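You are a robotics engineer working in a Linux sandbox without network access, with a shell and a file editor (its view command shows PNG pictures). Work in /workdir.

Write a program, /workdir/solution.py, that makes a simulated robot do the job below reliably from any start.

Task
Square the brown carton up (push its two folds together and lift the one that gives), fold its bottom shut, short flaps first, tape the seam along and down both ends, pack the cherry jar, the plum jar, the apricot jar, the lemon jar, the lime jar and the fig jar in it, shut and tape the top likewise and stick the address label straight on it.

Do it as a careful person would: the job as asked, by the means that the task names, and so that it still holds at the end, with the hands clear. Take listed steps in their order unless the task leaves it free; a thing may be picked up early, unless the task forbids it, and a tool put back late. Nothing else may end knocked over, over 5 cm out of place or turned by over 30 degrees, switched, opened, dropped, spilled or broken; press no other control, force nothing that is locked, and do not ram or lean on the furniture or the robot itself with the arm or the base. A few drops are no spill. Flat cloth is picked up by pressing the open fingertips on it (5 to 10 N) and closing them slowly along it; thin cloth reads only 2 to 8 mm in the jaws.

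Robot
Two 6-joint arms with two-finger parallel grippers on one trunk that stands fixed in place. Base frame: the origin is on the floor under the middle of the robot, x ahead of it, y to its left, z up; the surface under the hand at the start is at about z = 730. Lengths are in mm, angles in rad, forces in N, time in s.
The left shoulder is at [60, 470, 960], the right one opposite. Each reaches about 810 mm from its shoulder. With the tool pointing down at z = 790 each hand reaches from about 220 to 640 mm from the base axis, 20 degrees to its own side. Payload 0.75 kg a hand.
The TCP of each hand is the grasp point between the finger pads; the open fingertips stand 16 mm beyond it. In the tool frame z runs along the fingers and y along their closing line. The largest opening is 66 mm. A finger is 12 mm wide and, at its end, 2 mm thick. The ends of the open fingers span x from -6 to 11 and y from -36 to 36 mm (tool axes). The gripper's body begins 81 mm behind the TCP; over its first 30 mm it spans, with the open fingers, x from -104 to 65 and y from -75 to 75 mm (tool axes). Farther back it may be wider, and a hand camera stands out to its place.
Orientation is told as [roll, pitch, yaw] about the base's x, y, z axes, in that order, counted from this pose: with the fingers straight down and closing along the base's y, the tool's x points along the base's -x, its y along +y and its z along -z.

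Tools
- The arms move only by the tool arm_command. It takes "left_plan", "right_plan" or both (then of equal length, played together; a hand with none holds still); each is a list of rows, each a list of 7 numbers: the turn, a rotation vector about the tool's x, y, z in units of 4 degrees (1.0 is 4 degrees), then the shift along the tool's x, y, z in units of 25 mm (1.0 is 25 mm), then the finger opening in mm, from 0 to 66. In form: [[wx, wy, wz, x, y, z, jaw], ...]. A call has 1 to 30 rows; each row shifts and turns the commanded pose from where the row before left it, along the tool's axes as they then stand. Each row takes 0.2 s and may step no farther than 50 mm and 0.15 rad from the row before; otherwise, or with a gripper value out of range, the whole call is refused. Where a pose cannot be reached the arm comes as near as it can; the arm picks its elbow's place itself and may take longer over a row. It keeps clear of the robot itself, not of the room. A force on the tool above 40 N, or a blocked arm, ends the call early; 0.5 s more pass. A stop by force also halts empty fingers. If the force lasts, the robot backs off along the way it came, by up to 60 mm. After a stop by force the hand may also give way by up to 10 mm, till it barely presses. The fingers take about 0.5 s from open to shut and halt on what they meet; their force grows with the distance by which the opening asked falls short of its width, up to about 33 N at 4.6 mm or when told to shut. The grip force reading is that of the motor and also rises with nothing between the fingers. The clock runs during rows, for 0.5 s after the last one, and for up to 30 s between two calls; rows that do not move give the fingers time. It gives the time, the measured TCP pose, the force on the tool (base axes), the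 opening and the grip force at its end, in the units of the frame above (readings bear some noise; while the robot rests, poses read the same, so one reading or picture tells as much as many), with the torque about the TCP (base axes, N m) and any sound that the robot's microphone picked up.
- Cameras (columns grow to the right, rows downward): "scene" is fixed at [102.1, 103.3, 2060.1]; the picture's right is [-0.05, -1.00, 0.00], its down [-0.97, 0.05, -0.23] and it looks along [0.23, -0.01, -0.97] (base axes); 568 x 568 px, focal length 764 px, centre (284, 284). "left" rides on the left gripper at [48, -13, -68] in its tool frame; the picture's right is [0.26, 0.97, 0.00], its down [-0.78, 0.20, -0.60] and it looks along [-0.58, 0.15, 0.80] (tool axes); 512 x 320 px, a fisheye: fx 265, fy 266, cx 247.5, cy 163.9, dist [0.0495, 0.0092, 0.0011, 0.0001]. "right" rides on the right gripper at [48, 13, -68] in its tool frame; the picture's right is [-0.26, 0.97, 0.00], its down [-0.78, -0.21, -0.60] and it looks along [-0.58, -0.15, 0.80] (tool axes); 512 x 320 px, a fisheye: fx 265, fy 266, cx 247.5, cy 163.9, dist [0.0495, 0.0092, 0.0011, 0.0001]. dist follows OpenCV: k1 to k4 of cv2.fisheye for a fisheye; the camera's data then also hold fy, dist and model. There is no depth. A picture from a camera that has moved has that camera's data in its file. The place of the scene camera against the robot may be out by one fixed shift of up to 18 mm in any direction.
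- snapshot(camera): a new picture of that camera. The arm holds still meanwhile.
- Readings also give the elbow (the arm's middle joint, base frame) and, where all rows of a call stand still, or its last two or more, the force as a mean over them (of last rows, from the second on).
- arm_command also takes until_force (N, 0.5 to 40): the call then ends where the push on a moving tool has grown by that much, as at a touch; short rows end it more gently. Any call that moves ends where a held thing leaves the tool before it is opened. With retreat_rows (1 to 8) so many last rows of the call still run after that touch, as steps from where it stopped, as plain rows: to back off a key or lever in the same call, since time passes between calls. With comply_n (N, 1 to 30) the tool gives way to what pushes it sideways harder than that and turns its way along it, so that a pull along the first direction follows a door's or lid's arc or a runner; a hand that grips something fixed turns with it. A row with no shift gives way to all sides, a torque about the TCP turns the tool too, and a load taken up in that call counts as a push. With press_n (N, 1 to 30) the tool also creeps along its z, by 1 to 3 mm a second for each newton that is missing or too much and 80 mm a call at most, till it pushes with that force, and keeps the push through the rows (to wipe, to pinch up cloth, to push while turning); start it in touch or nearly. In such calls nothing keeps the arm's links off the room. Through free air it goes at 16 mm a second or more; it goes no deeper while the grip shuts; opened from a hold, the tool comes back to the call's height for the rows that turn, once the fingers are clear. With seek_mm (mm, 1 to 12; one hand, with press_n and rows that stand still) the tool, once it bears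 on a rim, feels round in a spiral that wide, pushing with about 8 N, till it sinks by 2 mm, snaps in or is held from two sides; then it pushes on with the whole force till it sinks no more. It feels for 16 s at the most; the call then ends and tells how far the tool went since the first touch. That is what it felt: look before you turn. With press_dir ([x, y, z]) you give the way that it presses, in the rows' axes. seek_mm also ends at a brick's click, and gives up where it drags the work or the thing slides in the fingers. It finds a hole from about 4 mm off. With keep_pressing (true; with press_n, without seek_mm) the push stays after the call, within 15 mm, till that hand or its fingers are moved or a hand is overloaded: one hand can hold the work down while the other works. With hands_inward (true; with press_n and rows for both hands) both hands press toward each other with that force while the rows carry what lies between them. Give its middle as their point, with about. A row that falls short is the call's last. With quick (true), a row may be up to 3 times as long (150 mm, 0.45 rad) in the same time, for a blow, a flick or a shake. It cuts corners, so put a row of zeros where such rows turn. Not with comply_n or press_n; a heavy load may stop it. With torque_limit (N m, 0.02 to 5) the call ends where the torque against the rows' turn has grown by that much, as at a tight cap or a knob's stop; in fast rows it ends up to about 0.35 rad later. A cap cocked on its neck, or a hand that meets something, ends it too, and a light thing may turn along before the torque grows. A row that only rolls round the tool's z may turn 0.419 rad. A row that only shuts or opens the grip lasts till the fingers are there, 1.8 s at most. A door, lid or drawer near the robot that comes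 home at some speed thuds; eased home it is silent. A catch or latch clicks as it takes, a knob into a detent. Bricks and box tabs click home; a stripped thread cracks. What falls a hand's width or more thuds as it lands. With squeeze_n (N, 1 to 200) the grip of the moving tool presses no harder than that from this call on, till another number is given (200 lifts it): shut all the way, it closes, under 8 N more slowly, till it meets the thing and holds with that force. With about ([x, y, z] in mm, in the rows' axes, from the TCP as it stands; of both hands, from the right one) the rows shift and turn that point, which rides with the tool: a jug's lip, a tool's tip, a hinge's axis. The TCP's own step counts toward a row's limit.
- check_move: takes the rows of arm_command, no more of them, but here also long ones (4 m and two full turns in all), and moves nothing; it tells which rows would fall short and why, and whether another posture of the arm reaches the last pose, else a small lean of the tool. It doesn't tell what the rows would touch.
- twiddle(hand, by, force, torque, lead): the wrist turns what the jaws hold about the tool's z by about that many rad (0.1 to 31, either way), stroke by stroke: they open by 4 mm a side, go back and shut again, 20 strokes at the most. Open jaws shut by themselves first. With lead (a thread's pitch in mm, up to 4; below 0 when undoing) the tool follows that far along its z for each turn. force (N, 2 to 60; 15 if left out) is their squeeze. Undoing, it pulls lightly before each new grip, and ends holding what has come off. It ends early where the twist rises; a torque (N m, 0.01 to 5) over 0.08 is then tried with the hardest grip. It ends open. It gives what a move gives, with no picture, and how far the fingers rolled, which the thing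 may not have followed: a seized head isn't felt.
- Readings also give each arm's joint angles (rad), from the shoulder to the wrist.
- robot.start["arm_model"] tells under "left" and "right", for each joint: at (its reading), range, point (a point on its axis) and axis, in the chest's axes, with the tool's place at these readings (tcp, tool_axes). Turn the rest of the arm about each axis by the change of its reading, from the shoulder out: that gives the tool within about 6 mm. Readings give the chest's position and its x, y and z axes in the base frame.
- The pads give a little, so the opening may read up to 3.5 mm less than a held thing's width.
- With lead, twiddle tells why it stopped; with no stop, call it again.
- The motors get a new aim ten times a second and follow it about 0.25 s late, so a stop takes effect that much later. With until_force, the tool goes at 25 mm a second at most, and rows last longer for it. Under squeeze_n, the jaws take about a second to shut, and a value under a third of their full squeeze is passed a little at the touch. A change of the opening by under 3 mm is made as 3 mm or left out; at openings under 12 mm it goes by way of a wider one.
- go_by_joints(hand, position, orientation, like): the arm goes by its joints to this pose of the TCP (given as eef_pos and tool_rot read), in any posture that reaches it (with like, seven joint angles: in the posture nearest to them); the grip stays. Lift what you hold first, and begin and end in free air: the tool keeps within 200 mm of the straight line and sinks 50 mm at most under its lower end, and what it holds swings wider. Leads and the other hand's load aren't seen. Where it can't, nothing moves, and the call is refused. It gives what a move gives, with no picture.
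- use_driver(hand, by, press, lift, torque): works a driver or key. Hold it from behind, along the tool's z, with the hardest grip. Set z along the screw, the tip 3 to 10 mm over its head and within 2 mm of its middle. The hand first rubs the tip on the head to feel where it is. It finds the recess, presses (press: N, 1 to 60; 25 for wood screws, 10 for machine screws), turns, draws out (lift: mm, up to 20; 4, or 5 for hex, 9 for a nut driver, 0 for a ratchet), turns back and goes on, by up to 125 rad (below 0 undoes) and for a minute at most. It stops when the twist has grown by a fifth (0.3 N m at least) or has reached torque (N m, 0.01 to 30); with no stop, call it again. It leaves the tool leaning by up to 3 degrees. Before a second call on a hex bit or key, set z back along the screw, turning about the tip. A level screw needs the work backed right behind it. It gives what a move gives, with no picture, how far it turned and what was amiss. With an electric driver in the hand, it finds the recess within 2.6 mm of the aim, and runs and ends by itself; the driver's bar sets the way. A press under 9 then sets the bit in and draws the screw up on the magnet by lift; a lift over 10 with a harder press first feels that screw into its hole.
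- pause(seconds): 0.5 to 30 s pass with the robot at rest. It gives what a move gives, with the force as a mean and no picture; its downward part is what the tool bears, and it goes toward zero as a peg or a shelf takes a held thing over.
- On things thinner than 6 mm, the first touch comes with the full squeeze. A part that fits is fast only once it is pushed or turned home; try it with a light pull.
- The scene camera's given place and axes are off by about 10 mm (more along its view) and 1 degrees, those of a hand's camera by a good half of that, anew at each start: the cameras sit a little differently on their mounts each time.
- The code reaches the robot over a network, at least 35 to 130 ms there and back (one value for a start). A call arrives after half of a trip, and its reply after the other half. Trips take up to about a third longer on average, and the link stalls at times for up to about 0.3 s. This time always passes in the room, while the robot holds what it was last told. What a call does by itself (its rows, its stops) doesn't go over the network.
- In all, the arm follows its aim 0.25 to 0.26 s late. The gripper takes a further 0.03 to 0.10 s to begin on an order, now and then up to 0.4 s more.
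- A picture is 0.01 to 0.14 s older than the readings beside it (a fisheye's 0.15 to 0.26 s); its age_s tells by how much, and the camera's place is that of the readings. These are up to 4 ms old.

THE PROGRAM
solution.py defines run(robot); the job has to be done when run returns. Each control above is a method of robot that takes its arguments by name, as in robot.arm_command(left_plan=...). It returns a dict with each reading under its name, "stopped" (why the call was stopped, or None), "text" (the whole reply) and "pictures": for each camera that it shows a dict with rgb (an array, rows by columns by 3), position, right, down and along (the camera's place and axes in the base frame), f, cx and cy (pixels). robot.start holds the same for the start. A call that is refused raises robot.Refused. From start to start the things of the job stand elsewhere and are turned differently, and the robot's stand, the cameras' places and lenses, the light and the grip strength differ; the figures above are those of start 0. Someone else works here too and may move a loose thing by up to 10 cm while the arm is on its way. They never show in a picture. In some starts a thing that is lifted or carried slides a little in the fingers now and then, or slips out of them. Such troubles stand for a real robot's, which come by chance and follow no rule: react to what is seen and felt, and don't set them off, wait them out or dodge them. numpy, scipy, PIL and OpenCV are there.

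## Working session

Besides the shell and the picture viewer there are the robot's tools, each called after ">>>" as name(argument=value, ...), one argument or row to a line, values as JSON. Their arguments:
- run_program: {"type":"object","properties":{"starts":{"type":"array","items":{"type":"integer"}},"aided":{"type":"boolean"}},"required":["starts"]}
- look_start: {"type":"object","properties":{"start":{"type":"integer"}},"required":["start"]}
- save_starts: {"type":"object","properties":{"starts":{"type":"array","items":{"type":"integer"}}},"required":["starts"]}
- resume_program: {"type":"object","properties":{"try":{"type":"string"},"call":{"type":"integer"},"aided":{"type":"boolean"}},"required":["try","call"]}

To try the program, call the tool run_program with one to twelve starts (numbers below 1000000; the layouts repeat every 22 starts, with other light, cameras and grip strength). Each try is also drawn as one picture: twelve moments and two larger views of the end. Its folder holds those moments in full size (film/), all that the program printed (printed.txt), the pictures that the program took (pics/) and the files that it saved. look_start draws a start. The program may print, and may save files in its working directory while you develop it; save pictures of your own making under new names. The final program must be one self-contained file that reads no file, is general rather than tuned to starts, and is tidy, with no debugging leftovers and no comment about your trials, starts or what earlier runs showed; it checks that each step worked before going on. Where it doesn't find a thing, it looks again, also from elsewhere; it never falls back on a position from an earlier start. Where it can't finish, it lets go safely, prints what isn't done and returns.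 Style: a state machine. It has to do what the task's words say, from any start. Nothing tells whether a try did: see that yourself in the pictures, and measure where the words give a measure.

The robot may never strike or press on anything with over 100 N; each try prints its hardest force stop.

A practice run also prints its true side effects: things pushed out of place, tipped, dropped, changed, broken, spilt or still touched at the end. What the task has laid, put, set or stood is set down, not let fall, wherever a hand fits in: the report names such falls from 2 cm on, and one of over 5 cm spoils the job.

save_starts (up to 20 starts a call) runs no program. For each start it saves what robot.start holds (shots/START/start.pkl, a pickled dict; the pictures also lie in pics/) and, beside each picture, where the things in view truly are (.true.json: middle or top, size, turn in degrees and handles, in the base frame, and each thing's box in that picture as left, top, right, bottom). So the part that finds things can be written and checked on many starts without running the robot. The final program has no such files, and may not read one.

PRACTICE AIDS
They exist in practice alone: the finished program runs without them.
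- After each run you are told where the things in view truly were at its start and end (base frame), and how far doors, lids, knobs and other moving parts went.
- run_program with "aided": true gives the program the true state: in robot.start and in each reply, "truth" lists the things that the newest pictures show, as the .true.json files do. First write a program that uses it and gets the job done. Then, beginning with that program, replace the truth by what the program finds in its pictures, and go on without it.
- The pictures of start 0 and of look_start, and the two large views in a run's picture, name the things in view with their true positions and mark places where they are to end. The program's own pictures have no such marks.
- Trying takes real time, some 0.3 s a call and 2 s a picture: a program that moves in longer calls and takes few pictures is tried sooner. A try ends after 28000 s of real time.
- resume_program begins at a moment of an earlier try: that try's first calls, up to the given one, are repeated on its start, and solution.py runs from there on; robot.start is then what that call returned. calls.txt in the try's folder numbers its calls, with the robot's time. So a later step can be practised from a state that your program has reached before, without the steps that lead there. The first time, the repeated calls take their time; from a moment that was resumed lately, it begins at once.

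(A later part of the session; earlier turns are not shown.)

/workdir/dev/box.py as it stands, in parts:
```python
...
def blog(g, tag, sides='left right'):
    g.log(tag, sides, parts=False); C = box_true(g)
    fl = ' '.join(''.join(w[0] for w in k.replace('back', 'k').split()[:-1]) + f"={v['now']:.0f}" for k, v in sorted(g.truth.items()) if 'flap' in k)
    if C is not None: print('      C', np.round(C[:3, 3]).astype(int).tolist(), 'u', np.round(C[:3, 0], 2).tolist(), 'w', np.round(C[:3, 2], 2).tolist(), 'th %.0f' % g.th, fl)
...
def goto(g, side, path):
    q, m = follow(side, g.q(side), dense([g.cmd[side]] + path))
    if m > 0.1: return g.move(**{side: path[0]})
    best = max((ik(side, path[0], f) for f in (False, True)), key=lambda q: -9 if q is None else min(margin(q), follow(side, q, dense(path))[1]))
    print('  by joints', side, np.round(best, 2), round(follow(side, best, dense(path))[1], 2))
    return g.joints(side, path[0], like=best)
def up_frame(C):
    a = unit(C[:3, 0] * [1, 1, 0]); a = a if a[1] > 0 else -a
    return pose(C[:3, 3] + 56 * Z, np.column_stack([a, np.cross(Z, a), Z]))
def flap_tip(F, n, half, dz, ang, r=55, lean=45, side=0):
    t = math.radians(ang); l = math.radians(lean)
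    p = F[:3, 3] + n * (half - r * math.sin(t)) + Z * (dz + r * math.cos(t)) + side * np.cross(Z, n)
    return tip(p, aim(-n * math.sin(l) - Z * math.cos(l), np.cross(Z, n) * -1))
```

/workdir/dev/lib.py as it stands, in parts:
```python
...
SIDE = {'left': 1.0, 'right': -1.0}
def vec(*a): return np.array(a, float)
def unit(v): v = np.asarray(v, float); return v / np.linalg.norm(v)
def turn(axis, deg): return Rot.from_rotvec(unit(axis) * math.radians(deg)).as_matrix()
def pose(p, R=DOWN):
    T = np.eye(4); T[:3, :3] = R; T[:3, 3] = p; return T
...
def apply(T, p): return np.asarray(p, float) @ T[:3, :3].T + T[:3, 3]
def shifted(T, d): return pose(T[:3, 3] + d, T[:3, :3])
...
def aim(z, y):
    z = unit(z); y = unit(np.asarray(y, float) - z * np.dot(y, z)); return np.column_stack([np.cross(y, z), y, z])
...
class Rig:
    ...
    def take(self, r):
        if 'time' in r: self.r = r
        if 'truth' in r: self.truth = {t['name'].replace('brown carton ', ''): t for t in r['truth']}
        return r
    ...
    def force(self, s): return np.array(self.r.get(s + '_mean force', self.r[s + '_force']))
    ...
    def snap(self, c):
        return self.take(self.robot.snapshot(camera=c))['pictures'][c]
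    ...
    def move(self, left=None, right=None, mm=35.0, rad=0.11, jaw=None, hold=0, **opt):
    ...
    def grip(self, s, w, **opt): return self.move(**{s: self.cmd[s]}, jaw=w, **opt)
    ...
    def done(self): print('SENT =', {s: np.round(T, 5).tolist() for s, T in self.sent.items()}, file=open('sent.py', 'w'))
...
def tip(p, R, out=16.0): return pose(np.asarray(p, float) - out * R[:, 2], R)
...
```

```bash
cd /workdir; for f in e14 e16 e13 e10 e5 e7 gun e3 e4; do echo "--- $f"; cat dev/$f.py; done; cat dev/mk.sh dev/tools.py dev/sheet.py; tail -3 runs/027_start0/calls.txt | cut -c1-200; cat runs/027_start0/sent.py; ls runs/027_start0 runs/027_start0/film
```

```text
--- e14
def run(robot):
    g = Rig(robot); g.snap('scene'); blog(g, 'start')
    F = up_frame(g.C); a = F[:3, 0]; b = F[:3, 1]
    g.jaw = {'left': 0, 'right': 0}
    def at(s, ang, r=55):
        n = SIDE[s] * b; t = math.radians(ang)
        p = F[:3, 3] + n * (76 - r * math.sin(t)) + Z * (r * math.cos(t))
        if s == 'left': l = 0.4 + 0.4 * max(0, math.sin(t)); R = aim(-n * math.sin(l) - Z * math.cos(l), a)
        else:
            d = unit(0.6 * a - 0.8 * n); R = aim(d * math.sin(0.95) - Z * math.cos(0.95), np.cross(Z, d))
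        return tip(p, R)
    g.sent = {s: shifted(flap_tip(F, SIDE[s] * a, 105, -4, -10), 70 * Z) for s in SIDE}
    for s in SIDE: g.joints(s, shifted(g.at(s), 30 * Z), g.q(s))
    for s in SIDE:
        print(s, np.round(at(s, 0)[:3, 0], 2))
        goto(g, s, [shifted(at(s, -22), 55 * Z), at(s, -22), at(s, 45), at(s, 100)])
    cur = -22
    g.move(left=at('left', cur), right=at('right', cur), mm=20)
    for ang in (5, 20, 35, 55, 75, 90, 105, 20):
        A = np.linspace(cur, ang, 5)[1:]; cur = ang
        g.move(left=[at('left', x) for x in A], right=[at('right', x) for x in A], mm=10, hold=1); blog(g, f'{ang}')
        if g.r['stopped']: return
        if ang in (35, 90): g.snap('scene')
    g.move(left=shifted(at('left', -10), 70 * Z), right=shifted(at('right', -10), 70 * Z)); g.snap('scene'); blog(g, 'up')
    g.done()
--- e16
def run(robot):
    g = Rig(robot); g.snap('scene'); blog(g, 'start')
    F = up_frame(g.C); a = F[:3, 0]
    g.jaw = {'left': 0, 'right': 0}
    for s in SIDE: g.joints(s, shifted(g.at(s), 10 * Z), g.q(s))
    def at(s, ang, lean=45): return flap_tip(F, SIDE[s] * a, 106, -4, ang, 55, lean)
    g.move(left=at('left', 40), right=at('right', 40), mm=20); blog(g, 'over')
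    for ang, lean, wait in ((90, 42, 0), (120, 36, 0), (120, 36, 6), (40, 45, 0), (120, 36, 0), (140, 33, 0), (155, 30, 0), (155, 30, 6), (100, 40, 0), (40, 45, 0), (40, 45, 6)):
        if wait: g.take(robot.pause(seconds=wait))
        else: g.move(left=[at('left', 95, 40)] * int(ang == 120 and g.cmd['left'][2, 3] > 950) + [at('left', ang, lean)], right=[at('right', 95, 40)] * int(ang == 120 and g.cmd['left'][2, 3] > 950) + [at('right', ang, lean)], mm=10, hold=1)
        blog(g, f'{ang} {wait}')
        if g.r.get('stopped'): break
    g.move(left=shifted(at('left', -10), 70 * Z), right=shifted(at('right', -10), 70 * Z)); g.snap('scene'); blog(g, 'up'); g.done()
--- e13
def wall_normal(g, s):
    t = math.radians(g.th); C = g.C
    return s * unit(C[:3, :3] @ vec(math.sin(t), math.cos(t), 0) * [1, 1, 0])
def prefold(g, s, ang, side='left'):
    C = g.C; n = wall_normal(g, s); H = apply(C, vec(105 * s, 0, -52)); ax = np.cross(n, Z)
    y = n if n[1] > 0 else -n
    T = pose(H + 60 * Z, aim(-Z, y))
    P = [about(H, ax, a) @ T for a in np.linspace(0, ang, 5)]
    g.jaw[side] = 40
    goto(g, side, [shifted(T, 70 * Z)] + P)
    g.move(**{side: shifted(T, -6 * Z)}, mm=20, hold=1); g.move(**{side: T}, jaw=0, hold=3); blog(g, 'pinched', side)
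    for p in P[1:]: g.move(**{side: p}, mm=10, rad=0.06); blog(g, 'rot', side); print('      M', g.r[side + '_moment'])
    g.snap('scene')
    g.move(**{side: P[3]}, mm=10, rad=0.06)
    g.move(**{side: P[3]}, jaw=40, hold=2); g.move(**{side: shifted(P[3], -70 * P[3][:3, 2])}, mm=20); blog(g, 'let go', side)
    g.move(**{side: shifted(T, 90 * Z)}); g.snap('scene'); box_true(g)
def run(robot):
    g = Rig(robot); g.snap('scene'); blog(g, 'start')
    prefold(g, 1, 45); prefold(g, -1, 45)
    F = up_frame(g.C); a = F[:3, 0]
    g.jaw = {'left': 0, 'right': 0}
    def at(s, ang): return flap_tip(F, SIDE[s] * a, 105, -4, ang)
    for s in SIDE:
        goto(g, s, [shifted(at(s, -10), 70 * Z), at(s, -10), at(s, 45), at(s, 125)])
    cur = -10
    g.move(left=at('left', cur), right=at('right', cur), mm=20)
    for ang in (45, 70, 90, 30, 110, 130, 20):
        A = np.linspace(cur, ang, 5)[1:]; cur = ang
        g.move(left=[at('left', x) for x in A], right=[at('right', x) for x in A], mm=10, hold=1); blog(g, f'{ang}')
        if ang in (90, 130): g.snap('scene')
    g.move(left=shifted(at('left', -10), 70 * Z), right=shifted(at('right', -10), 70 * Z)); g.snap('scene'); blog(g, 'up')
--- e10
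def flap_hold(C, az=24, roll=1, u=20, w=-110, pitch=8):
    R = C[:3, :3]; a = math.radians(az)
    z = turn(R[:, 0], pitch) @ R @ vec(-math.sin(a), 0, math.cos(a))
    return pose(apply(C, vec(u, 74.5, w)), aim(z, roll * turn(R[:, 0], pitch) @ R[:, 1]))
def stand_path(C0, c1, u1, **kw):
    u = C0[:3, 0]; c0 = C0[:3, 3]; P = []
    for t in np.linspace(0, 1, 13)[1:]:
        a = t * math.pi / 2
        c = c0 + (c1 - c0) * t * t; c[2] = TABLE + 76 * math.cos(a) + 131 * math.sin(a) + 25 * min(1, 3 * t)
        uu = unit(u + (u1 - u) * t * t)
        P.append(flap_hold(pose(c, turn(uu, 90 * t) @ np.column_stack([uu, Z, np.cross(uu, Z)])), pitch=19 - 14 * t, **kw))
    return P
def run(robot):
    g = Rig(robot); g.snap('scene'); blog(g, 'start')
    C = g.C; u = unit(C[:3, 0] * [1, 1, 0]); C0 = pose(C[:3, 3], np.column_stack([u, Z, np.cross(u, Z)]))
    g.move(right=pose([300, -250, 1000]))
    T = shifted(flap_hold(C0, pitch=19), 5 * Z); B = shifted(T, -40 * T[:3, 2] - 6 * Z)
    g.grip('left', 45)
    g.joints('left', shifted(B, 90 * Z), like=ik('left', shifted(B, 90 * Z)))
    g.move(left=B, mm=20, hold=1); blog(g, 'before', 'left'); g.snap('left')
    g.move(left=T, mm=15, hold=1); blog(g, 'in', 'left')
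    g.move(left=T, jaw=0, hold=4); blog(g, 'pinched', 'left'); g.snap('scene')
    P = stand_path(C0, vec(360, 130, 861), turn(Z, -30) @ Y)
    for a in (0, 4, 8):
        g.move(left=P[a:a + 4], mm=15, rad=0.07, hold=1); blog(g, 'turn', 'left')
    g.move(left=shifted(P[-1], -28 * Z), mm=8, hold=1); blog(g, 'down', 'left')
    g.move(left=g.cmd['left'], jaw=45, hold=3); blog(g, 'open', 'left'); g.snap('scene')
    g.move(left=shifted(g.cmd['left'], 70 * Z), mm=15); blog(g, 'up', 'left')
    g.move(left=pose([300, 330, 1060])); g.snap('scene'); blog(g, 'away', 'left')
--- e5
def run(robot):
    g = Rig(robot)
    def at(th, s, ll, lr, a=0, r=146, sq=0):
        t = math.radians(th); u = vec(0, -math.cos(t), math.sin(t))
        return (tip(vec(406, 358 - s - sq, 729) + a * u, turn(X, -ll) @ DOWN), tip(vec(406, 150 - s + sq, 729) + r * u, turn(X, lr) @ DOWN))
    L, R = at(0, 0, 10, 35, sq=-20)
    g.move(left=shifted(L, 70 * Z), right=shifted(R, 70 * Z), jaw=0)
    g.move(left=shifted(L, -3 * Z), right=shifted(R, -3 * Z), mm=20)
    g.snap('scene')
    for args in ((0, 0, 10, 35, 0, 146, 6), (12, 0, 10, 35, 0, 146, 9), (20, 0, 10, 35, 0, 146, 9), (35, 15, 12, 35, 0, 146, 5), (55, 60, 22, 40, 0, 142, 0), (75, 100, 33, 45, 0, 138, 0), (82, 100, 50, 45, 40, 138, -2), (100, 100, 65, 45, 55, 135, 0), (120, 100, 70, 45, 60, 135, 0)):
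        L, R = at(*args)
        g.move(left=L, right=R, mm=8, rad=0.08, hold=1); g.log(f'{args[0]}')
    g.snap('scene')
    L, R = at(100, 100, 70, 45, 60, 135, -5)
    g.move(left=L, right=R, mm=8, rad=0.08, hold=1); g.log(f'back')
    g.move(left=shifted(L, 70 * Y), right=shifted(R, -90 * Y), mm=10, hold=2); g.log('released')
    g.snap('scene')
    g.take(robot.pause(seconds=5)); g.log('later')
--- e7
def run(robot):
    g = Rig(robot); g.snap('scene'); blog(g, 'start')
    g.jaw = {'left': 0, 'right': 0}
    g.cmd['left'] = tip(vec(406, 258, 729) + 60 * vec(0, 0.5, 0.866), turn(X, -70) @ DOWN)
    def at(th, r=135, off=0):
        t = math.radians(th); return tip(vec(406, 50, 729) + r * vec(0, -math.cos(t), math.sin(t)), turn(X, 45) @ DOWN)
    g.cmd['right'] = at(120)
    L = g.cmd['left']
    g.move(left=[shifted(L, vec(0, 22, 10)), shifted(L, vec(0, 90, 110)), pose([400, 380, 1000])], mm=20); blog(g, 'left away')
    g.move(right=shifted(at(120), vec(0, 15, -17)), mm=8, hold=1); blog(g, 'r1', 'right')
    g.move(right=shifted(at(120), vec(0, 30, -35)), mm=8, hold=1); blog(g, 'r2', 'right')
    g.move(right=shifted(at(120), vec(0, 20, -5)), mm=8, hold=1); blog(g, 'r3', 'right')
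    g.move(right=shifted(at(120), vec(0, -10, 30)), mm=8, hold=1); blog(g, 'r4', 'right')
    g.move(right=shifted(at(120), vec(0, -50, 70)), mm=8, hold=1); blog(g, 'r5', 'right')
    g.move(right=shifted(at(120), vec(0, -120, 120)), mm=20, hold=1); blog(g, 'r6', 'right')
    g.snap('scene'); g.take(robot.pause(seconds=5)); blog(g, 'later', 'right')
--- gun
from scipy.optimize import least_squares
ROLLER = vec(141.5, -50.5, 0)
def gun_true(t, guess):
    c = np.array(t['centre']); h = np.array(t['handles'][0])
    def res(w):
        R = guess @ Rot.from_rotvec(w).as_matrix()
        yaw = math.radians(t['yaw'])
        return [*(R @ vec(-93.4, -18.3, 0) - (h - c)), 100 * (math.acos(np.clip(R[2, 2], -1, 1)) - math.radians(t['tilt'])), 100 * (R[1, 0] * math.cos(yaw) - R[0, 0] * math.sin(yaw)), *(w * 0.5)]
    R = guess @ Rot.from_rotvec(least_squares(res, np.full(3, 1e-3)).x).as_matrix()
    return pose(c + R @ ROLLER, R)
def gun_up(h, t=Y):
    h = math.radians(h); x = -(t * math.cos(h) + Z * math.sin(h)); z = np.cross(Z, t)
    return np.column_stack([x, np.cross(z, x), z])
def gunlog(g, tag, sides='left', parts=False):
    g.log(tag, sides, parts=parts)
    t = g.truth.get('red tape gun')
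    if t:
        G = gun_true(t, g.at('left')[:3, :3] @ DOWN); H = inv(g.at('left')) @ G; g.G = G; g.H = H
        print('      roller', np.round(G[:3, 3]).astype(int).tolist(), 'h %.0f' % math.degrees(math.atan2(-G[2, 0], -G[1, 0])), 'axis', np.round(G[:3, 2], 2).tolist(), 'in tool', np.round(H[:3, 3]).astype(int).tolist(), np.round(np.degrees(rotvec(H[:3, :3] @ DOWN))).astype(int).tolist(), 'M', g.r['left_moment'])
def gun_to(g, G, **kw):
    return g.move(left=G @ inv(g.H), **kw)
--- e3
def gunlog(g, tag):
    g.log(tag, 'left', parts=False)
    t = g.truth.get('red tape gun')
    if t:
        A = inv(g.at('left'))
        print('      gun', t['centre'], t['yaw'], t['tilt'], t['size'], t['foot_top_z'], 'in tool: c', np.round(apply(A, t['centre'])), 'h', np.round(apply(A, t['handles'][0])), 'M', g.r['left_moment'], g.r['left_finger_force'])
def upright(h):
    h = math.radians(h); x = vec(0, math.cos(h), math.sin(h))
    return np.column_stack([x, np.cross(X, x), X])
def run(robot):
    g = Rig(robot)
    R = turn(Z, -2) @ DOWN
    g.move(left=pose([358, 456, 860], R), right=pose([300, -250, 950]), hold=1); g.snap('left'); gunlog(g, 'over')
    g.move(left=pose([358, 456, 750], R), mm=25, hold=1, jaw=50); gunlog(g, 'down')
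    g.move(left=g.cmd['left'], jaw=0, hold=4); gunlog(g, 'grip'); g.snap('left')
    g.move(left=pose([358, 456, 880], R), mm=15, hold=2); gunlog(g, 'up'); g.snap('left')
    g.take(robot.pause(seconds=2)); gunlog(g, 'wait')
    g.move(left=pose([400, 200, 1020], upright(60)), mm=25, rad=0.1, hold=2); gunlog(g, 'upright'); g.snap('left'); g.snap('scene'); print(g.q('left'))
    g.take(robot.pause(seconds=2)); gunlog(g, 'wait')
--- e4
def run(robot):
    g = Rig(robot); g.snap('scene'); gunlog(g, 'start')
    def test(x, y, h, depth, pull, t=Y):
        gun_to(g, pose([x, y, 820], gun_up(h, t)), mm=25, rad=0.12, hold=1); gunlog(g, f'above h{h}')
        gun_to(g, pose([x, y, 775], gun_up(h, t)), mm=15, rad=0.1, hold=1)
        g.move(left=shifted(g.cmd['left'], -(20 + depth) * Z), mm=8, hold=3); gunlog(g, f'down')
        g.move(left=shifted(g.cmd['left'], pull * t), mm=6, hold=2); gunlog(g, f'pull', parts=False); 
        g.move(left=shifted(g.cmd['left'], (depth + 50) * Z), mm=12, hold=1); g.snap('scene')
    test(522, 140, 60, 20, 65)
    test(350, 285, 60, 20, 100, X)
    g.move(left=shifted(g.cmd['left'], 150 * Y), hold=1); g.snap('scene')
#!/bin/bash
cd /workdir; cat dev/lib.py "$@" > solution.py; python3 -m py_compile solution.py
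import sys, json, glob, os
sys.path.insert(0, '/workdir/dev')
from lib import *
from PIL import Image, ImageDraw
def load(run, name):
    d = sorted(glob.glob(f'/workdir/runs/{run}*'))[-1] if not run.startswith('s') else f'/workdir/shots/{run[1:]}'
    f = sorted(glob.glob(f'{d}/pics/*{name}*.png'))[0]
    j = json.load(open(f[:-4] + '.json')); j['rgb'] = np.array(Image.open(f).convert('RGB'))
    return Picture(j)
def plan(p, x0, x1, y0, y1, z, s=3, grid=20, F=np.eye(4)):
    xs = np.arange(x0, x1, 1 / s); ys = np.arange(y1, y0, -1 / s)
    P = np.stack([*np.meshgrid(xs, ys), np.full((len(ys), len(xs)), z)], -1)
    im = Image.fromarray(p.sample(apply(F, P))).point(lambda v: 255 * (v / 255) ** 0.65); d = ImageDraw.Draw(im)
    for x in range(int(np.ceil(x0 / grid) * grid), x1, grid):
        for y in range(int(np.ceil(y0 / grid) * grid), y1, grid):
            d.ellipse([(x - x0) * s - 1, (y1 - y) * s - 1, (x - x0) * s + 1, (y1 - y) * s + 1], fill=(0, 255, 255))
        d.text(((x - x0) * s - 8, 0), str(x), fill=(0, 0, 255))
    for y in range(int(np.ceil(y0 / grid) * grid), y1, grid): d.text((0, (y1 - y) * s - 5), str(y), fill=(0, 0, 255))
    return im
def tile(ims, cols, name='a'):
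    ims = [Image.fromarray(i) if isinstance(i, np.ndarray) else i for i in ims]
    w = max(i.size[0] for i in ims); h = max(i.size[1] for i in ims)
    W = Image.new('RGB', (w * cols, h * ((len(ims) + cols - 1) // cols)))
    for k, i in enumerate(ims): W.paste(i, (w * (k % cols), h * (k // cols)))
    W.save(f'/workdir/v/{name}.png')
import sys, glob, os
from PIL import Image, ImageDraw
# usage: sheet.py run cols scale [names...]   (names: picture numbers / prefixes)
run=sorted(glob.glob(f'/workdir/runs/{sys.argv[1]}*'))[-1]; cols=int(sys.argv[2]); sc=float(sys.argv[3])
fs=sorted(glob.glob(run+'/pics/*.png'))
if len(sys.argv)>4:
    fs=[f for a in sys.argv[4:] for f in fs if a in os.path.basename(f)]
else: fs=[f for f in fs if not os.path.basename(f).startswith('000')]
ims=[Image.open(f).convert('RGB') for f in fs]
w=int(512*sc); h=int(max(i.size[1]*512/i.size[0] for i in ims)*sc)
W=Image.new('RGB',(w*cols,h*((len(ims)+cols-1)//cols)))
for k,(f,i) in enumerate(zip(fs,ims)):
    i=i.resize((w,int(i.size[1]*w/i.size[0])),Image.LANCZOS).point(lambda v:255*(v/255)**0.75); ImageDraw.Draw(i).text((3,3),os.path.basename(f)[:-4],fill=(255,255,0))
    W.paste(i,(w*(k%cols),h*(k//cols)))
W.save('/workdir/v/a.png'); print(run,W.size,len(ims))
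97 165.1 s pause
98 166.3 s arm_command
99 166.5 s snapshot
SENT = {'left': [[0.50474, 0.69167, -0.51655, 439.96755], [0.48968, -0.72218, -0.48853, 236.5765], [-0.71095, -0.00636, -0.70321, 1045.95171], [0.0, 0.0, 0.0, 1.0]], 'right': [[-0.50789, -0.69182, 0.51326, 250.79748], [-0.47532, 0.72198, 0.5028, 59.14395], [-0.71841, 0.0114, -0.69552, 1061.68702], [0.0, 0.0, 0.0, 1.0]]}
runs/027_start0:
calls.txt
film
film.png
pics
printed.txt
sent.py
solution.py

runs/027_start0/film:
00_127s.png
01_127s.png
02_127s.png
03_127s.png
04_134s.png
05_143s.png
06_143s.png
07_155s.png
08_165s.png
09_166s.png
10_166s.png
11_167s.png
```

View /workdir/start0/pics/000_scene.png

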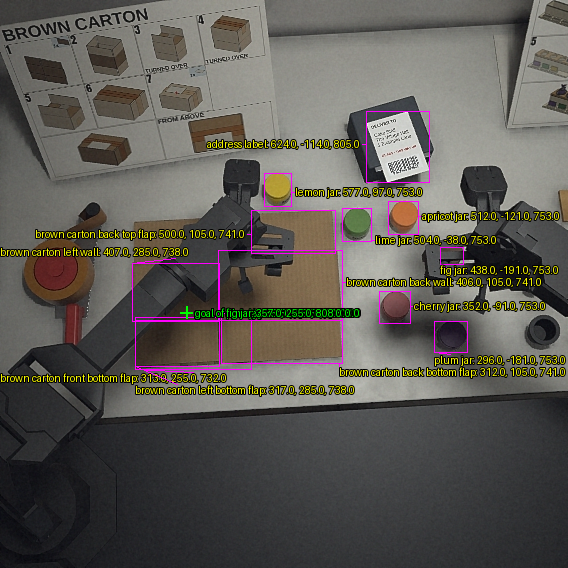

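```bash
cd /workdir; cat > dev/e17.py <<'EOF'
def run(robot):
    g = Rig(robot); g.snap('scene'); blog(g, 'start')
    F = up_frame(g.C); a = F[:3, 0]; b = F[:3, 1]
    g.jaw = {'left': 0, 'right': 0}
    def at(s, ang, r=55):
        n = SIDE[s] * b; t = math.radians(ang)
        p = F[:3, 3] + n * (76 - r * math.sin(t)) + Z * (r * math.cos(t))
        if s == 'left': l = 0.4 + 0.4 * max(0, math.sin(t)); R = aim(-n * math.sin(l) - Z * math.cos(l), a)
        else:
            d = unit(0.6 * a - 0.8 * n); R = aim(d * math.sin(0.95) - Z * math.cos(0.95), np.cross(Z, d))
        return tip(p, R)
    for s in SIDE:
        goto(g, s, [shifted(at(s, -22), 55 * Z), at(s, -22), at(s, 45), at(s, 100)])
    cur = -22
    g.move(left=at('left', cur), right=at('right', cur), mm=20)
    for ang in (5, 20, 35, 55, 75, 90, 105, 20):
        A = np.linspace(cur, ang, 5)[1:]; cur = ang
        g.move(left=[at('left', x) for x in A], right=[at('right', x) for x in A], mm=10, hold=1); blog(g, f'{ang}')
        if g.r['stopped']: return
        if ang in (35, 90): g.snap('scene')
    g.move(left=shifted(at('left', -10), 70 * Z), right=shifted(at('right', -10), 70 * Z)); g.snap('scene'); blog(g, 'up')
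    g.done()
EOF
sh dev/mk.sh dev/box.py runs/027_start0/sent.py dev/e17.py
```

```text
(no output)
```

>>> resume_program(
  try="027_start0",
  call=99,
  aided=true,
)

```text
start 0: the program ran to its end; ended at 190 s after 16 calls; force stops 0; side effects: none; picture: runs/028_start0/film.png
truly, at the start (base frame, mm): cherry jar middle [352.0, -91.0, 753.0], turned 42.0 degrees; brown carton inside top [357.0, 255.0, 808.0], turned -90.0 degrees; plum jar middle [296.0, -181.0, 753.0], turned 144.0 degrees; apricot jar middle [512.0, -121.0, 753.0], turned -179.0 degrees; lemon jar middle [577.0, 97.0, 753.0], turned -28.0 degrees; lime jar middle [504.0, -38.0, 753.0], turned -81.0 degrees; fig jar middle [438.0, -191.0, 753.0], turned 176.0 degrees; address label middle [624.0, -114.0, 805.0], turned -76.0 degrees; brown carton back wall middle [406.0, 105.0, 741.0], turned to 178.0 degrees (shut 90.0, open 0.0); brown carton back bottom flap middle [312.0, 105.0, 741.0], turned to 0.0 degrees (shut 90.0, open 0.0); brown carton right wall middle [406.0, 75.0, 734.0], turned to 2.0 degrees (shut 90.0, open 0.0); brown carton right bottom flap middle [316.0, 75.0, 734.0], turned to -0.0 degrees (shut 90.0, open 0.0); brown carton back top flap middle [500.0, 105.0, 741.0], turned to 0.0 degrees (shut 90.0, open 0.0); brown carton left wall middle [407.0, 285.0, 738.0], turned to 2.0 degrees (shut 90.0, open 0.0); brown carton front bottom flap middle [313.0, 255.0, 732.0], turned to 0.0 degrees (shut 90.0, open 0.0); brown carton left bottom flap middle [317.0, 285.0, 738.0], turned to 0.0 degrees (shut 90.0, open 0.0)
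truly, at the end (base frame, mm): brown carton middle [339.0, 165.0, 861.0], turned -126.0 degrees; cherry jar middle [352.0, -91.0, 753.0], turned 42.0 degrees; brown carton inside top [401.0, 120.0, 911.0], turned -126.0 degrees; plum jar middle [296.0, -181.0, 753.0], turned 144.0 degrees; apricot jar middle [512.0, -121.0, 753.0], turned -179.0 degrees; lemon jar middle [577.0, 97.0, 753.0], turned -28.0 degrees; lime jar middle [504.0, -38.0, 753.0], turned -81.0 degrees; fig jar middle [438.0, -191.0, 753.0], turned 176.0 degrees; address label middle [624.0, -114.0, 805.0], turned -76.0 degrees; brown carton back bottom flap middle [441.0, 88.0, 945.0], turned to 43.6 degrees (shut 90.0, open 0.0); brown carton front bottom flap middle [342.0, 163.0, 955.0], turned to 5.1 degrees (shut 90.0, open 0.0); brown carton right bottom flap middle [361.0, 63.0, 915.0], turned to 87.4 degrees (shut 90.0, open 0.0); brown carton left bottom flap middle [441.0, 175.0, 916.0], turned to 85.2 degrees (shut 90.0, open 0.0); brown carton back wall middle [462.0, 72.0, 861.0], turned to 91.1 degrees (shut 90.0, open 0.0); brown carton right wall middle [338.0, 32.0, 861.0], turned to 88.9 degrees (shut 90.0, open 0.0); brown carton left wall middle [464.0, 205.0, 861.0], turned to 88.9 degrees (shut 90.0, open 0.0)
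truly, parts that move: brown carton back wall turns from 90 (shut) to 0 (open) degrees: 178 at the start, 89.6 to 178 on the way, 91.1 at the end; brown carton back bottom flap turns from 90 (shut) to 0 (open) degrees: 0 at the start, -5.5 to 89.8 on the way, 43.6 at the end; brown carton right wall turns from 90 (shut) to 0 (open) degrees: 2 at the start, 2 to 90.4 on the way, 88.9 at the end; brown carton right bottom flap turns from 90 (shut) to 0 (open) degrees: -0 at the start, -0 to 136 on the way, 87.4 at the end; brown carton back top flap turns from 90 (shut) to 0 (open) degrees: 0 at the start, 0 to 0 on the way, 0 at the end; brown carton left wall turns from 90 (shut) to 0 (open) degrees: 2 at the start, 2 to 90.4 on the way, 88.9 at the end; brown carton front bottom flap turns from 90 (shut) to 0 (open) degrees: 0 at the start, -1.5 to 17.1 on the way, 5.1 at the end; brown carton left bottom flap turns from 90 (shut) to 0 (open) degrees: 0 at the start, 0 to 131.7 on the way, 85.2 at the end
[166] start | L [440, 235, 1047] e[0, 0, 0] 0.0d F[-8, 3, -4] g0 | R [253, 64, 1048] e[0, 0, 0] 0.0d F[2, 6, 0] g0
      C [350, 151, 861] u [0.71, 0.7, 0.0] w [0.0, -0.0, -1.0] th 88 kb=-4 fb=-1 lb=79 rb=82
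[176] 5 | L [294, 207, 984] e[-1, 0, -2] 0.8d F[-2, 2, 3] g0 | R [407, 88, 972] e[6, 0, -9] 0.9d F[-3, -8, 0] g0
      C [353, 148, 861] u [0.7, 0.72, -0.0] w [0.0, -0.0, -1.0] th 88 kb=2 fb=4 lb=79 rb=82
[177] 20 | L [302, 198, 978] e[-2, 0, -4] 1.1d F[-1, 2, 3] g0 | R [406, 93, 972] e[14, -4, -5] 1.4d F[1, -8, 0] g0
      C [359, 143, 861] u [0.68, 0.73, -0.0] w [0.0, -0.0, -1.0] th 89 kb=12 fb=10 lb=80 rb=82
[179] 35 | L [308, 191, 971] e[-4, 2, -4] 1.3d F[-10, 9, 7] g0 | R [410, 96, 972] e[27, -10, 0] 2.7d F[8, -9, 6] g0
      C [366, 139, 861] u [0.66, 0.75, 0.0] w [0.0, -0.0, -1.0] th 90 kb=18 fb=16 lb=80 rb=82
[181] 55 | L [315, 183, 957] e[-6, 2, -3] 1.5d F[-14, 11, 10] g0 | R [422, 95, 970] e[48, -21, 12] 5.2d F[16, -10, 12] g0
      C [379, 133, 861] u [0.62, 0.79, -0.0] w [-0.0, 0.0, -1.0] th 90 kb=20 fb=17 lb=81 rb=82
[182] 75 | L [320, 174, 939] e[-7, -1, -4] 1.5d F[-15, 10, 10] g0 | R [435, 91, 968] e[67, -31, 27] 7.5d F[15, -16, 18] g0
      C [392, 127, 860] u [0.58, 0.81, -0.0] w [-0.01, 0.0, -1.0] th 90 kb=22 fb=17 lb=82 rb=83
[184] 90 | L [322, 174, 927] e[-5, 0, -1] 1.0d F[-13, 10, 10] g0 | R [438, 92, 965] e[71, -31, 39] 8.4d F[12, -18, 20] g0
      C [397, 125, 859] u [0.57, 0.82, -0.0] w [-0.01, 0.01, -1.0] th 90 kb=27 fb=6 lb=83 rb=84
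[186] 105 | L [327, 170, 926] e[1, -5, 12] 1.8d F[-4, 0, 12] g0 | R [369, 126, 916] e[1, 4, 4] 0.7d F[2, 3, 8] g0
      C [403, 120, 860] u [0.58, 0.81, -0.0] w [-0.01, 0.01, -1.0] th 90 kb=90 fb=5 lb=90 rb=90
[189] 20 | L [304, 196, 985] e[-1, -2, 2] 0.6d F[0, 0, -4] g0 | R [392, 100, 967] e[0, 3, -11] 0.8d F[-1, 0, -3] g0
      C [405, 115, 864] u [0.59, 0.81, 0.0] w [-0.03, 0.02, -1.0] th 89 kb=44 fb=5 lb=85 rb=88
[190] up | L [285, 217, 1058] e[-1, 0, 2] 0.7d F[1, -1, -4] g0 | R [414, 80, 1039] e[3, 3, -12] 0.9d F[-1, -1, -3] g0
      C [401, 119, 861] u [0.59, 0.81, 0.0] w [0.0, -0.0, -1.0] th 89 kb=44 fb=5 lb=85 rb=87
```

```bash
cd /workdir; cut -c1-150 runs/027_start0/printed.txt | sed 's/ u \[.*th/ th/' ; echo; tail -18 runs/021_start0/printed.txt | cut -c1-150| sed 's/ u \[.*th/ th/'
```

```text
[127] start | L [442, 232, 1051] e[0, 0, 0] 0.0d F[-9, 3, -4] g0 | R [254, 63, 1031] e[0, 0, 0] 0.0d F[0, 0, -4] g0
      C [345, 148, 861] th 87 kb=-4 fb=-2 lb=65 rb=66
[131] over | L [405, 204, 964] e[1, -1, -2] 0.5d F[8, -2, -1] g0 | R [285, 94, 962] e[-1, 2, -5] 0.7d F[-3, -7, 0] g0
      C [345, 148, 861] th 87 kb=-4 fb=-2 lb=65 rb=66
[133] 90 0 | L [391, 189, 926] e[1, -2, 2] 0.3d F[3, -1, 4] g0 | R [300, 111, 932] e[-1, 5, 8] 1.0d F[-5, -9, 8] g0
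      C [348, 152, 861] th 89 kb=-3 fb=-2 lb=96 rb=93
[134] 120 0 | L [393, 192, 898] e[-1, -4, 0] 0.6d F[0, -1, 4] g0 | R [299, 109, 930] e[3, 7, 31] 3.3d F[-6, -12, 18] g0
      C [349, 153, 861] th 90 kb=-3 fb=-2 lb=124 rb=97
[141] 120 6 | L [392, 192, 897] e[-2, -3, -2] 0.7d F[-1, 0, 4] g0 | R [299, 109, 930] e[3, 8, 31] 3.2d F[-7, -11, 19] g0
      C [349, 153, 861] th 90 kb=-3 fb=-1 lb=125 rb=97
[143] 40 0 | L [406, 204, 964] e[1, -1, -2] 0.7d F[0, -1, -3] g0 | R [287, 94, 958] e[1, 2, -8] 0.9d F[3, 9, 0] g0
      C [349, 153, 861] th 90 kb=-3 fb=-1 lb=75 rb=66
[146] 120 0 | L [392, 192, 896] e[-3, -3, -2] 1.0d F[-1, 0, 4] g0 | R [301, 105, 900] e[5, 3, 2] 0.5d F[-1, -6, 4] g0
      C [349, 154, 861] th 90 kb=-3 fb=-1 lb=125 rb=133
[147] 140 0 | L [396, 190, 894] e[-7, -14, 10] 1.9d F[-6, -6, 18] g0 | R [303, 101, 900] e[15, 7, 16] 3.0d F[13, 22, 12] g0
      C [351, 151, 861] th 90 kb=-4 fb=-1 lb=128 rb=134
[148] 155 0 | L [398, 187, 893] e[-13, -24, 16] 3.0d F[-17, -11, 19] g0 | R [303, 94, 900] e[24, 8, 23] 4.7d F[21, 28, 7] g0
      C [352, 147, 861] th 88 kb=-6 fb=-1 lb=131 rb=136
[155] 155 6 | L [399, 187, 892] e[-12, -24, 15] 2.7d F[-16, -11, 19] g0 | R [303, 92, 900] e[24, 6, 23] 4.6d F[20, 26, 7] g0
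      C [353, 146, 861] th 88 kb=-6 fb=-1 lb=132 rb=136
[156] 100 0 | L [391, 190, 914] e[0, -1, -2] 0.2d F[-1, -1, -3] g0 | R [301, 108, 914] e[1, 2, -2] 0.3d F[0, -2, 0] g0
      C [350, 151, 861] th 88 kb=-4 fb=-1 lb=109 rb=116
[158] 40 0 | L [406, 205, 964] e[2, 0, -2] 0.5d F[-1, 0, -4] g0 | R [285, 96, 958] e[-1, 4, -8] 0.5d F[2, 8, -1] g0
      C [350, 151, 861] th 88 kb=-4 fb=-1 lb=79 rb=82
[165] 40 6 | L [407, 205, 967] e[2, 0, 0] 0.1d F[0, 0, -3] g0 | R [284, 95, 959] e[-2, 3, -7] 0.5d F[2, 7, -1] g0
      C [350, 151, 861] th 88 kb=-4 fb=-1 lb=79 rb=82
[166] up | L [440, 235, 1046] e[2, -1, -2] 0.4d F[-9, 3, -3] g0 | R [254, 64, 1048] e[0, 3, -1] 0.4d F[2, 7, 0] g0
      C [350, 151, 861] th 88 kb=-4 fb=-1 lb=79 rb=82

[102] let go | L [319, 115, 1008] e[-2, 2, -13] 1.7d F[0, 0, -3] g40
      C [350, 147, 861] th 80 kb=-4 fb=-1 lb=17 rb=18 rt=-0
[113] 45 | L [415, 207, 959] e[6, 9, -4] 1.5d F[12, 1, 4] g0 | R [285, 94, 966] e[-6, -3, 3] 0.6d F[-6, -11, 2] g0
      C [343, 149, 861] th 82 kb=-5 fb=-3 lb=37 rb=46
[114] 70 | L [407, 199, 946] e[8, 10, 3] 1.7d F[14, 2, 8] g0 | R [292, 105, 951] e[-9, 0, 8] 0.9d F[-8, -11, 5] g0
      C [343, 150, 861] th 86 kb=-5 fb=-3 lb=63 rb=69
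[116] 90 | L [402, 193, 937] e[6, 6, 12] 2.1d F[5, 2, 6] g0 | R [297, 110, 936] e[-6, 3, 12] 1.3d F[-4, 0, 5] g0
      C [343, 149, 861] th 87 kb=-4 fb=-2 lb=82 rb=90
[118] 30 | L [413, 206, 973] e[-4, 2, 1] 0.3d F[-6, 1, -1] g0 | R [285, 90, 958] e[2, 1, -14] 1.4d F[2, 8, 0] g0
      C [340, 144, 861] th 87 kb=-4 fb=-2 lb=42 rb=56
[121] 110 | L [400, 190, 918] e[1, 1, 13] 1.3d F[0, -1, 7] g0 | R [303, 105, 919] e[2, 0, 13] 1.5d F[1, 2, 4] g0
      C [346, 149, 861] th 88 kb=-4 fb=-2 lb=107 rb=109
[123] 130 | L [401, 191, 906] e[-5, -4, 17] 1.0d F[-11, 0, 13] g0 | R [302, 100, 906] e[8, 2, 17] 2.3d F[4, 7, 10] g0
      C [346, 149, 861] th 88 kb=-4 fb=-2 lb=121 rb=123
[126] 20 | L [421, 213, 972] e[-3, 2, -4] 0.5d F[-5, 1, -2] g0 | R [278, 84, 960] e[2, 0, -16] 1.5d F[2, 8, -1] g0
      C [345, 148, 861] th 87 kb=-4 fb=-2 lb=65 rb=66
[127] up | L [442, 232, 1050] e[-4, 3, 2] 0.8d F[-9, 3, -2] g0 | R [254, 63, 1031] e[-1, -2, -18] 2.0d F[1, -1, -4] g0
      C [345, 148, 861] th 87 kb=-4 fb=-2 lb=65 rb=66
```

```bash
cd /workdir; cat > dev/e18.py <<'EOF'
def run(robot):
    g = Rig(robot); g.snap('scene'); blog(g, 'start')
    F = up_frame(g.C); a = F[:3, 0]
    g.jaw = {'left': 0, 'right': 0}
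    def at(s, ang, lean=36): return flap_tip(F, SIDE[s] * a, 106, -4, ang, 55, lean)
    def go(ang, mm=10, lean=36):
        g.move(left=at('left', ang, lean), right=at('right', ang, lean), mm=mm, hold=1); fl(f'{ang} mm{mm}')
    def fl(tag):
        t = g.truth; print(tag, [t[k]['now'] for k in ('left bottom flap', 'right bottom flap') if k in t], np.round(g.force('left')), np.round(g.force('right')))
    go(40, 20); go(70); go(90)
    for ang in (84, 78, 72, 66, 55): go(ang, 1.5)
    go(90); go(120); go(138, 10, 33)
    for k in range(3): g.take(robot.pause(seconds=10)); fl('wait')
    for ang in (110, 95, 85, 75, 65, 50): go(ang, 3)
    g.take(robot.pause(seconds=10)); fl('wait')
    go(90); go(120); go(50, 20)
    g.move(left=shifted(at('left', -10, 45), 70 * Z), right=shifted(at('right', -10, 45), 70 * Z)); g.snap('scene'); blog(g, 'up'); g.done()
EOF
sh dev/mk.sh dev/box.py runs/027_start0/sent.py dev/e18.py
```

```text
(no output)
```

>>> resume_program(
  try="027_start0",
  call=99,
  aided=true,
)

```text
start 0: the program ran to its end; ended at 244 s after 27 calls; force stops 0; side effects: none; picture: runs/029_start0/film.png
truly, at the start (base frame, mm): cherry jar middle [352.0, -91.0, 753.0], turned 42.0 degrees; brown carton inside top [357.0, 255.0, 808.0], turned -90.0 degrees; plum jar middle [296.0, -181.0, 753.0], turned 144.0 degrees; apricot jar middle [512.0, -121.0, 753.0], turned -179.0 degrees; lemon jar middle [577.0, 97.0, 753.0], turned -28.0 degrees; lime jar middle [504.0, -38.0, 753.0], turned -81.0 degrees; fig jar middle [438.0, -191.0, 753.0], turned 176.0 degrees; address label middle [624.0, -114.0, 805.0], turned -76.0 degrees; brown carton back wall middle [406.0, 105.0, 741.0], turned to 178.0 degrees (shut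 90.0, open 0.0); brown carton back bottom flap middle [312.0, 105.0, 741.0], turned to 0.0 degrees (shut 90.0, open 0.0); brown carton right wall middle [406.0, 75.0, 734.0], turned to 2.0 degrees (shut 90.0, open 0.0); brown carton right bottom flap middle [316.0, 75.0, 734.0], turned to -0.0 degrees (shut 90.0, open 0.0); brown carton back top flap middle [500.0, 105.0, 741.0], turned to 0.0 degrees (shut 90.0, open 0.0); brown carton left wall middle [407.0, 285.0, 738.0], turned to 2.0 degrees (shut 90.0, open 0.0); brown carton front bottom flap middle [313.0, 255.0, 732.0], turned to 0.0 degrees (shut 90.0, open 0.0); brown carton left bottom flap middle [317.0, 285.0, 738.0], turned to 0.0 degrees (shut 90.0, open 0.0)
truly, at the end (base frame, mm): brown carton middle [300.0, 204.0, 861.0], turned -135.0 degrees; cherry jar middle [352.0, -91.0, 753.0], turned 42.0 degrees; brown carton inside top [354.0, 151.0, 911.0], turned -135.0 degrees; plum jar middle [296.0, -181.0, 753.0], turned 144.0 degrees; apricot jar middle [512.0, -121.0, 753.0], turned -179.0 degrees; lemon jar middle [577.0, 97.0, 753.0], turned -28.0 degrees; lime jar middle [504.0, -38.0, 753.0], turned -81.0 degrees; fig jar middle [438.0, -191.0, 753.0], turned 176.0 degrees; address label middle [624.0, -114.0, 805.0], turned -76.0 degrees; brown carton right bottom flap middle [305.0, 98.0, 918.0], turned to 82.3 degrees (shut 90.0, open 0.0); brown carton left bottom flap middle [400.0, 199.0, 920.0], turned to 79.4 degrees (shut 90.0, open 0.0); brown carton back bottom flap middle [407.0, 90.0, 955.0], turned to -4.5 degrees (shut 90.0, open 0.0); brown carton front bottom flap middle [299.0, 205.0, 955.0], turned to -1.5 degrees (shut 90.0, open 0.0); brown carton right wall middle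 [277.0, 72.0, 861.0], turned to 87.4 degrees (shut 90.0, open 0.0); brown carton left wall middle [427.0, 224.0, 861.0], turned to 87.4 degrees (shut 90.0, open 0.0); brown carton back wall middle [405.0, 92.0, 861.0], turned to 92.6 degrees (shut 90.0, open 0.0)
truly, parts that move: brown carton back wall turns from 90 (shut) to 0 (open) degrees: 178 at the start, 91.3 to 178 on the way, 92.6 at the end; brown carton back bottom flap turns from 90 (shut) to 0 (open) degrees: 0 at the start, -5.1 to 0 on the way, -4.5 at the end; brown carton right wall turns from 90 (shut) to 0 (open) degrees: 2 at the start, 2 to 88.7 on the way, 87.4 at the end; brown carton right bottom flap turns from 90 (shut) to 0 (open) degrees: -0 at the start, -0 to 135.9 on the way, 82.3 at the end; brown carton back top flap turns from 90 (shut) to 0 (open) degrees: 0 at the start, 0 to 0 on the way, 0 at the end; brown carton left wall turns from 90 (shut) to 0 (open) degrees: 2 at the start, 2 to 88.7 on the way, 87.4 at the end; brown carton front bottom flap turns from 90 (shut) to 0 (open) degrees: 0 at the start, -2.2 to 0 on the way, -1.5 at the end; brown carton left bottom flap turns from 90 (shut) to 0 (open) degrees: 0 at the start, 0 to 131.7 on the way, 79.4 at the end
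[166] start | L [440, 235, 1047] e[0, 0, 0] 0.0d F[-8, 3, -4] g0 | R [253, 64, 1048] e[0, 0, 0] 0.0d F[2, 6, 0] g0
      C [350, 151, 861] u [0.71, 0.7, 0.0] w [0.0, -0.0, -1.0] th 88 kb=-4 fb=-1 lb=79 rb=82
40 mm20 [79.4, 81.7] [ 8. -3.  0.] [-2. -7. -2.]
70 mm10 [79.4, 82.2] [ 6. -3.  2.] [-3. -9.  1.]
90 mm10 [98.5, 92.8] [ 2. -0.  4.] [-3. -1. 10.]
84 mm1.5 [92.9, 93.2] [-2.  1. -2.] [-2. -3. -2.]
78 mm1.5 [86.8, 88.4] [ 3. -1. -3.] [-0. -2. -2.]
72 mm1.5 [80.1, 85.2] [ 1. -0. -3.] [ 1.  5. -2.]
66 mm1.5 [79.4, 81.7] [-1.  0. -4.] [ 4. 10. -0.]
55 mm1.5 [79.4, 81.7] [-0.  0. -4.] [ 2.  6. -2.]
90 mm10 [99.1, 108.8] [ 1. -0.  4.] [-2. -6.  2.]
120 mm10 [127.9, 133.7] [ 1. -2.  3.] [2. 6. 8.]
138 mm10 [131.0, 135.1] [ 0. -8. 21.] [13. 19. 12.]
wait [131.4, 135.7] [-2. -7. 19.] [11. 16. 11.]
wait [131.6, 135.8] [-4. -7. 18.] [10. 14. 11.]
wait [131.7, 135.9] [-4. -7. 18.] [10. 12. 11.]
110 mm3 [117.1, 121.2] [-2.  1. -3.] [-0. -2.  2.]
95 mm3 [105.2, 111.7] [-1.  0. -3.] [-1. -2. -2.]
85 mm3 [94.3, 102.3] [-1. -0. -3.] [-0. -1. -2.]
75 mm3 [83.6, 92.4] [-1.  0. -4.] [ 1.  0. -3.]
65 mm3 [79.4, 91.7] [ 0. -0. -4.] [ 1.  4. -2.]
50 mm3 [79.4, 91.7] [-0.  0. -4.] [ 3.  8. -0.]
wait [79.4, 91.7] [ 1. -1. -3.] [ 2.  7. -1.]
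90 mm10 [98.0, 102.4] [2. 1. 4.] [-3. -6.  0.]
120 mm10 [128.0, 132.9] [ 0. -1.  4.] [2. 4. 4.]
50 mm20 [79.4, 82.3] [-0. -0. -3.] [ 0. -0. -3.]
[244] up | L [443, 238, 1046] e[2, -1, -3] 0.5d F[-9, 2, -3] g0 | R [260, 66, 1044] e[1, 4, -5] 0.3d F[0, 7, 1] g0
      C [352, 148, 861] u [0.7, 0.71, -0.0] w [0.0, -0.0, -1.0] th 87 kb=-4 fb=-2 lb=79 rb=82
```

```bash
cd /workdir
tail -1 runs/028_start0/calls.txt; cat > dev/e19.py <<'EOF'
def long_tip(F, s, ang, r=55, lean=40):
    n = SIDE[s] * F[:3, 1]; t = math.radians(ang); l = math.radians(lean)
    p = F[:3, 3] + n * (78 - r * math.sin(t)) + Z * (2 + r * math.cos(t))
    return tip(p, aim(-n * math.sin(l) - Z * math.cos(l), -np.cross(Z, n)))
def run(robot):
    g = Rig(robot); g.snap('scene'); blog(g, 'start')
    F = up_frame(g.C); a = F[:3, 0]; b = F[:3, 1]
    g.jaw = {'left': 40, 'right': 0}
    g.move(right=shifted(g.cmd['right'], vec(0, -200, 0)))
    def hold(F): return pose(apply(F, vec(0, 71, 62)), aim(-Z, F[:3, 1]))
    F1 = pose([365, 70, 917], turn(Z, 25))
    goto(g, 'left', [shifted(hold(F), 70 * Z), hold(F), hold(F1)])
    g.move(left=hold(F), mm=20, hold=1); g.grip('left', 0, hold=3); blog(g, 'pinched', 'left')
    g.move(left=shifted(hold(F1), 3 * Z), mm=15, rad=0.06, hold=1); g.grip('left', 40, hold=2)
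    g.move(left=shifted(hold(F1), 70 * Z)); g.snap('scene'); blog(g, 'moved', 'left')
    F = up_frame(g.C); g.jaw['left'] = 0
    st = {'left': -15, 'right': 25}
    for s in SIDE:
        goto(g, s, [shifted(long_tip(F, s, st[s]), 55 * Z), long_tip(F, s, st[s]), long_tip(F, s, 100)])
    g.move(left=long_tip(F, 'left', -15), right=long_tip(F, 'right', 25), mm=20)
    for al, ar in ((15, 40), (40, 50), (65, 65), (85, 85), (105, 105), (70, 70), (25, 25)):
        g.move(left=long_tip(F, 'left', al), right=long_tip(F, 'right', ar), mm=10, hold=1); blog(g, f'{al}')
        if g.r['stopped']: return
        if al == 105: g.snap('scene'); g.snap('left')
    g.move(left=shifted(long_tip(F, 'left', -10), 70 * Z), right=shifted(long_tip(F, 'right', -10), 50 * Z)); g.snap('scene'); blog(g, 'up')
    g.done()
EOF
sh dev/mk.sh dev/box.py runs/028_start0/sent.py dev/e19.py
```

```text
115 190.3 s snapshot
```

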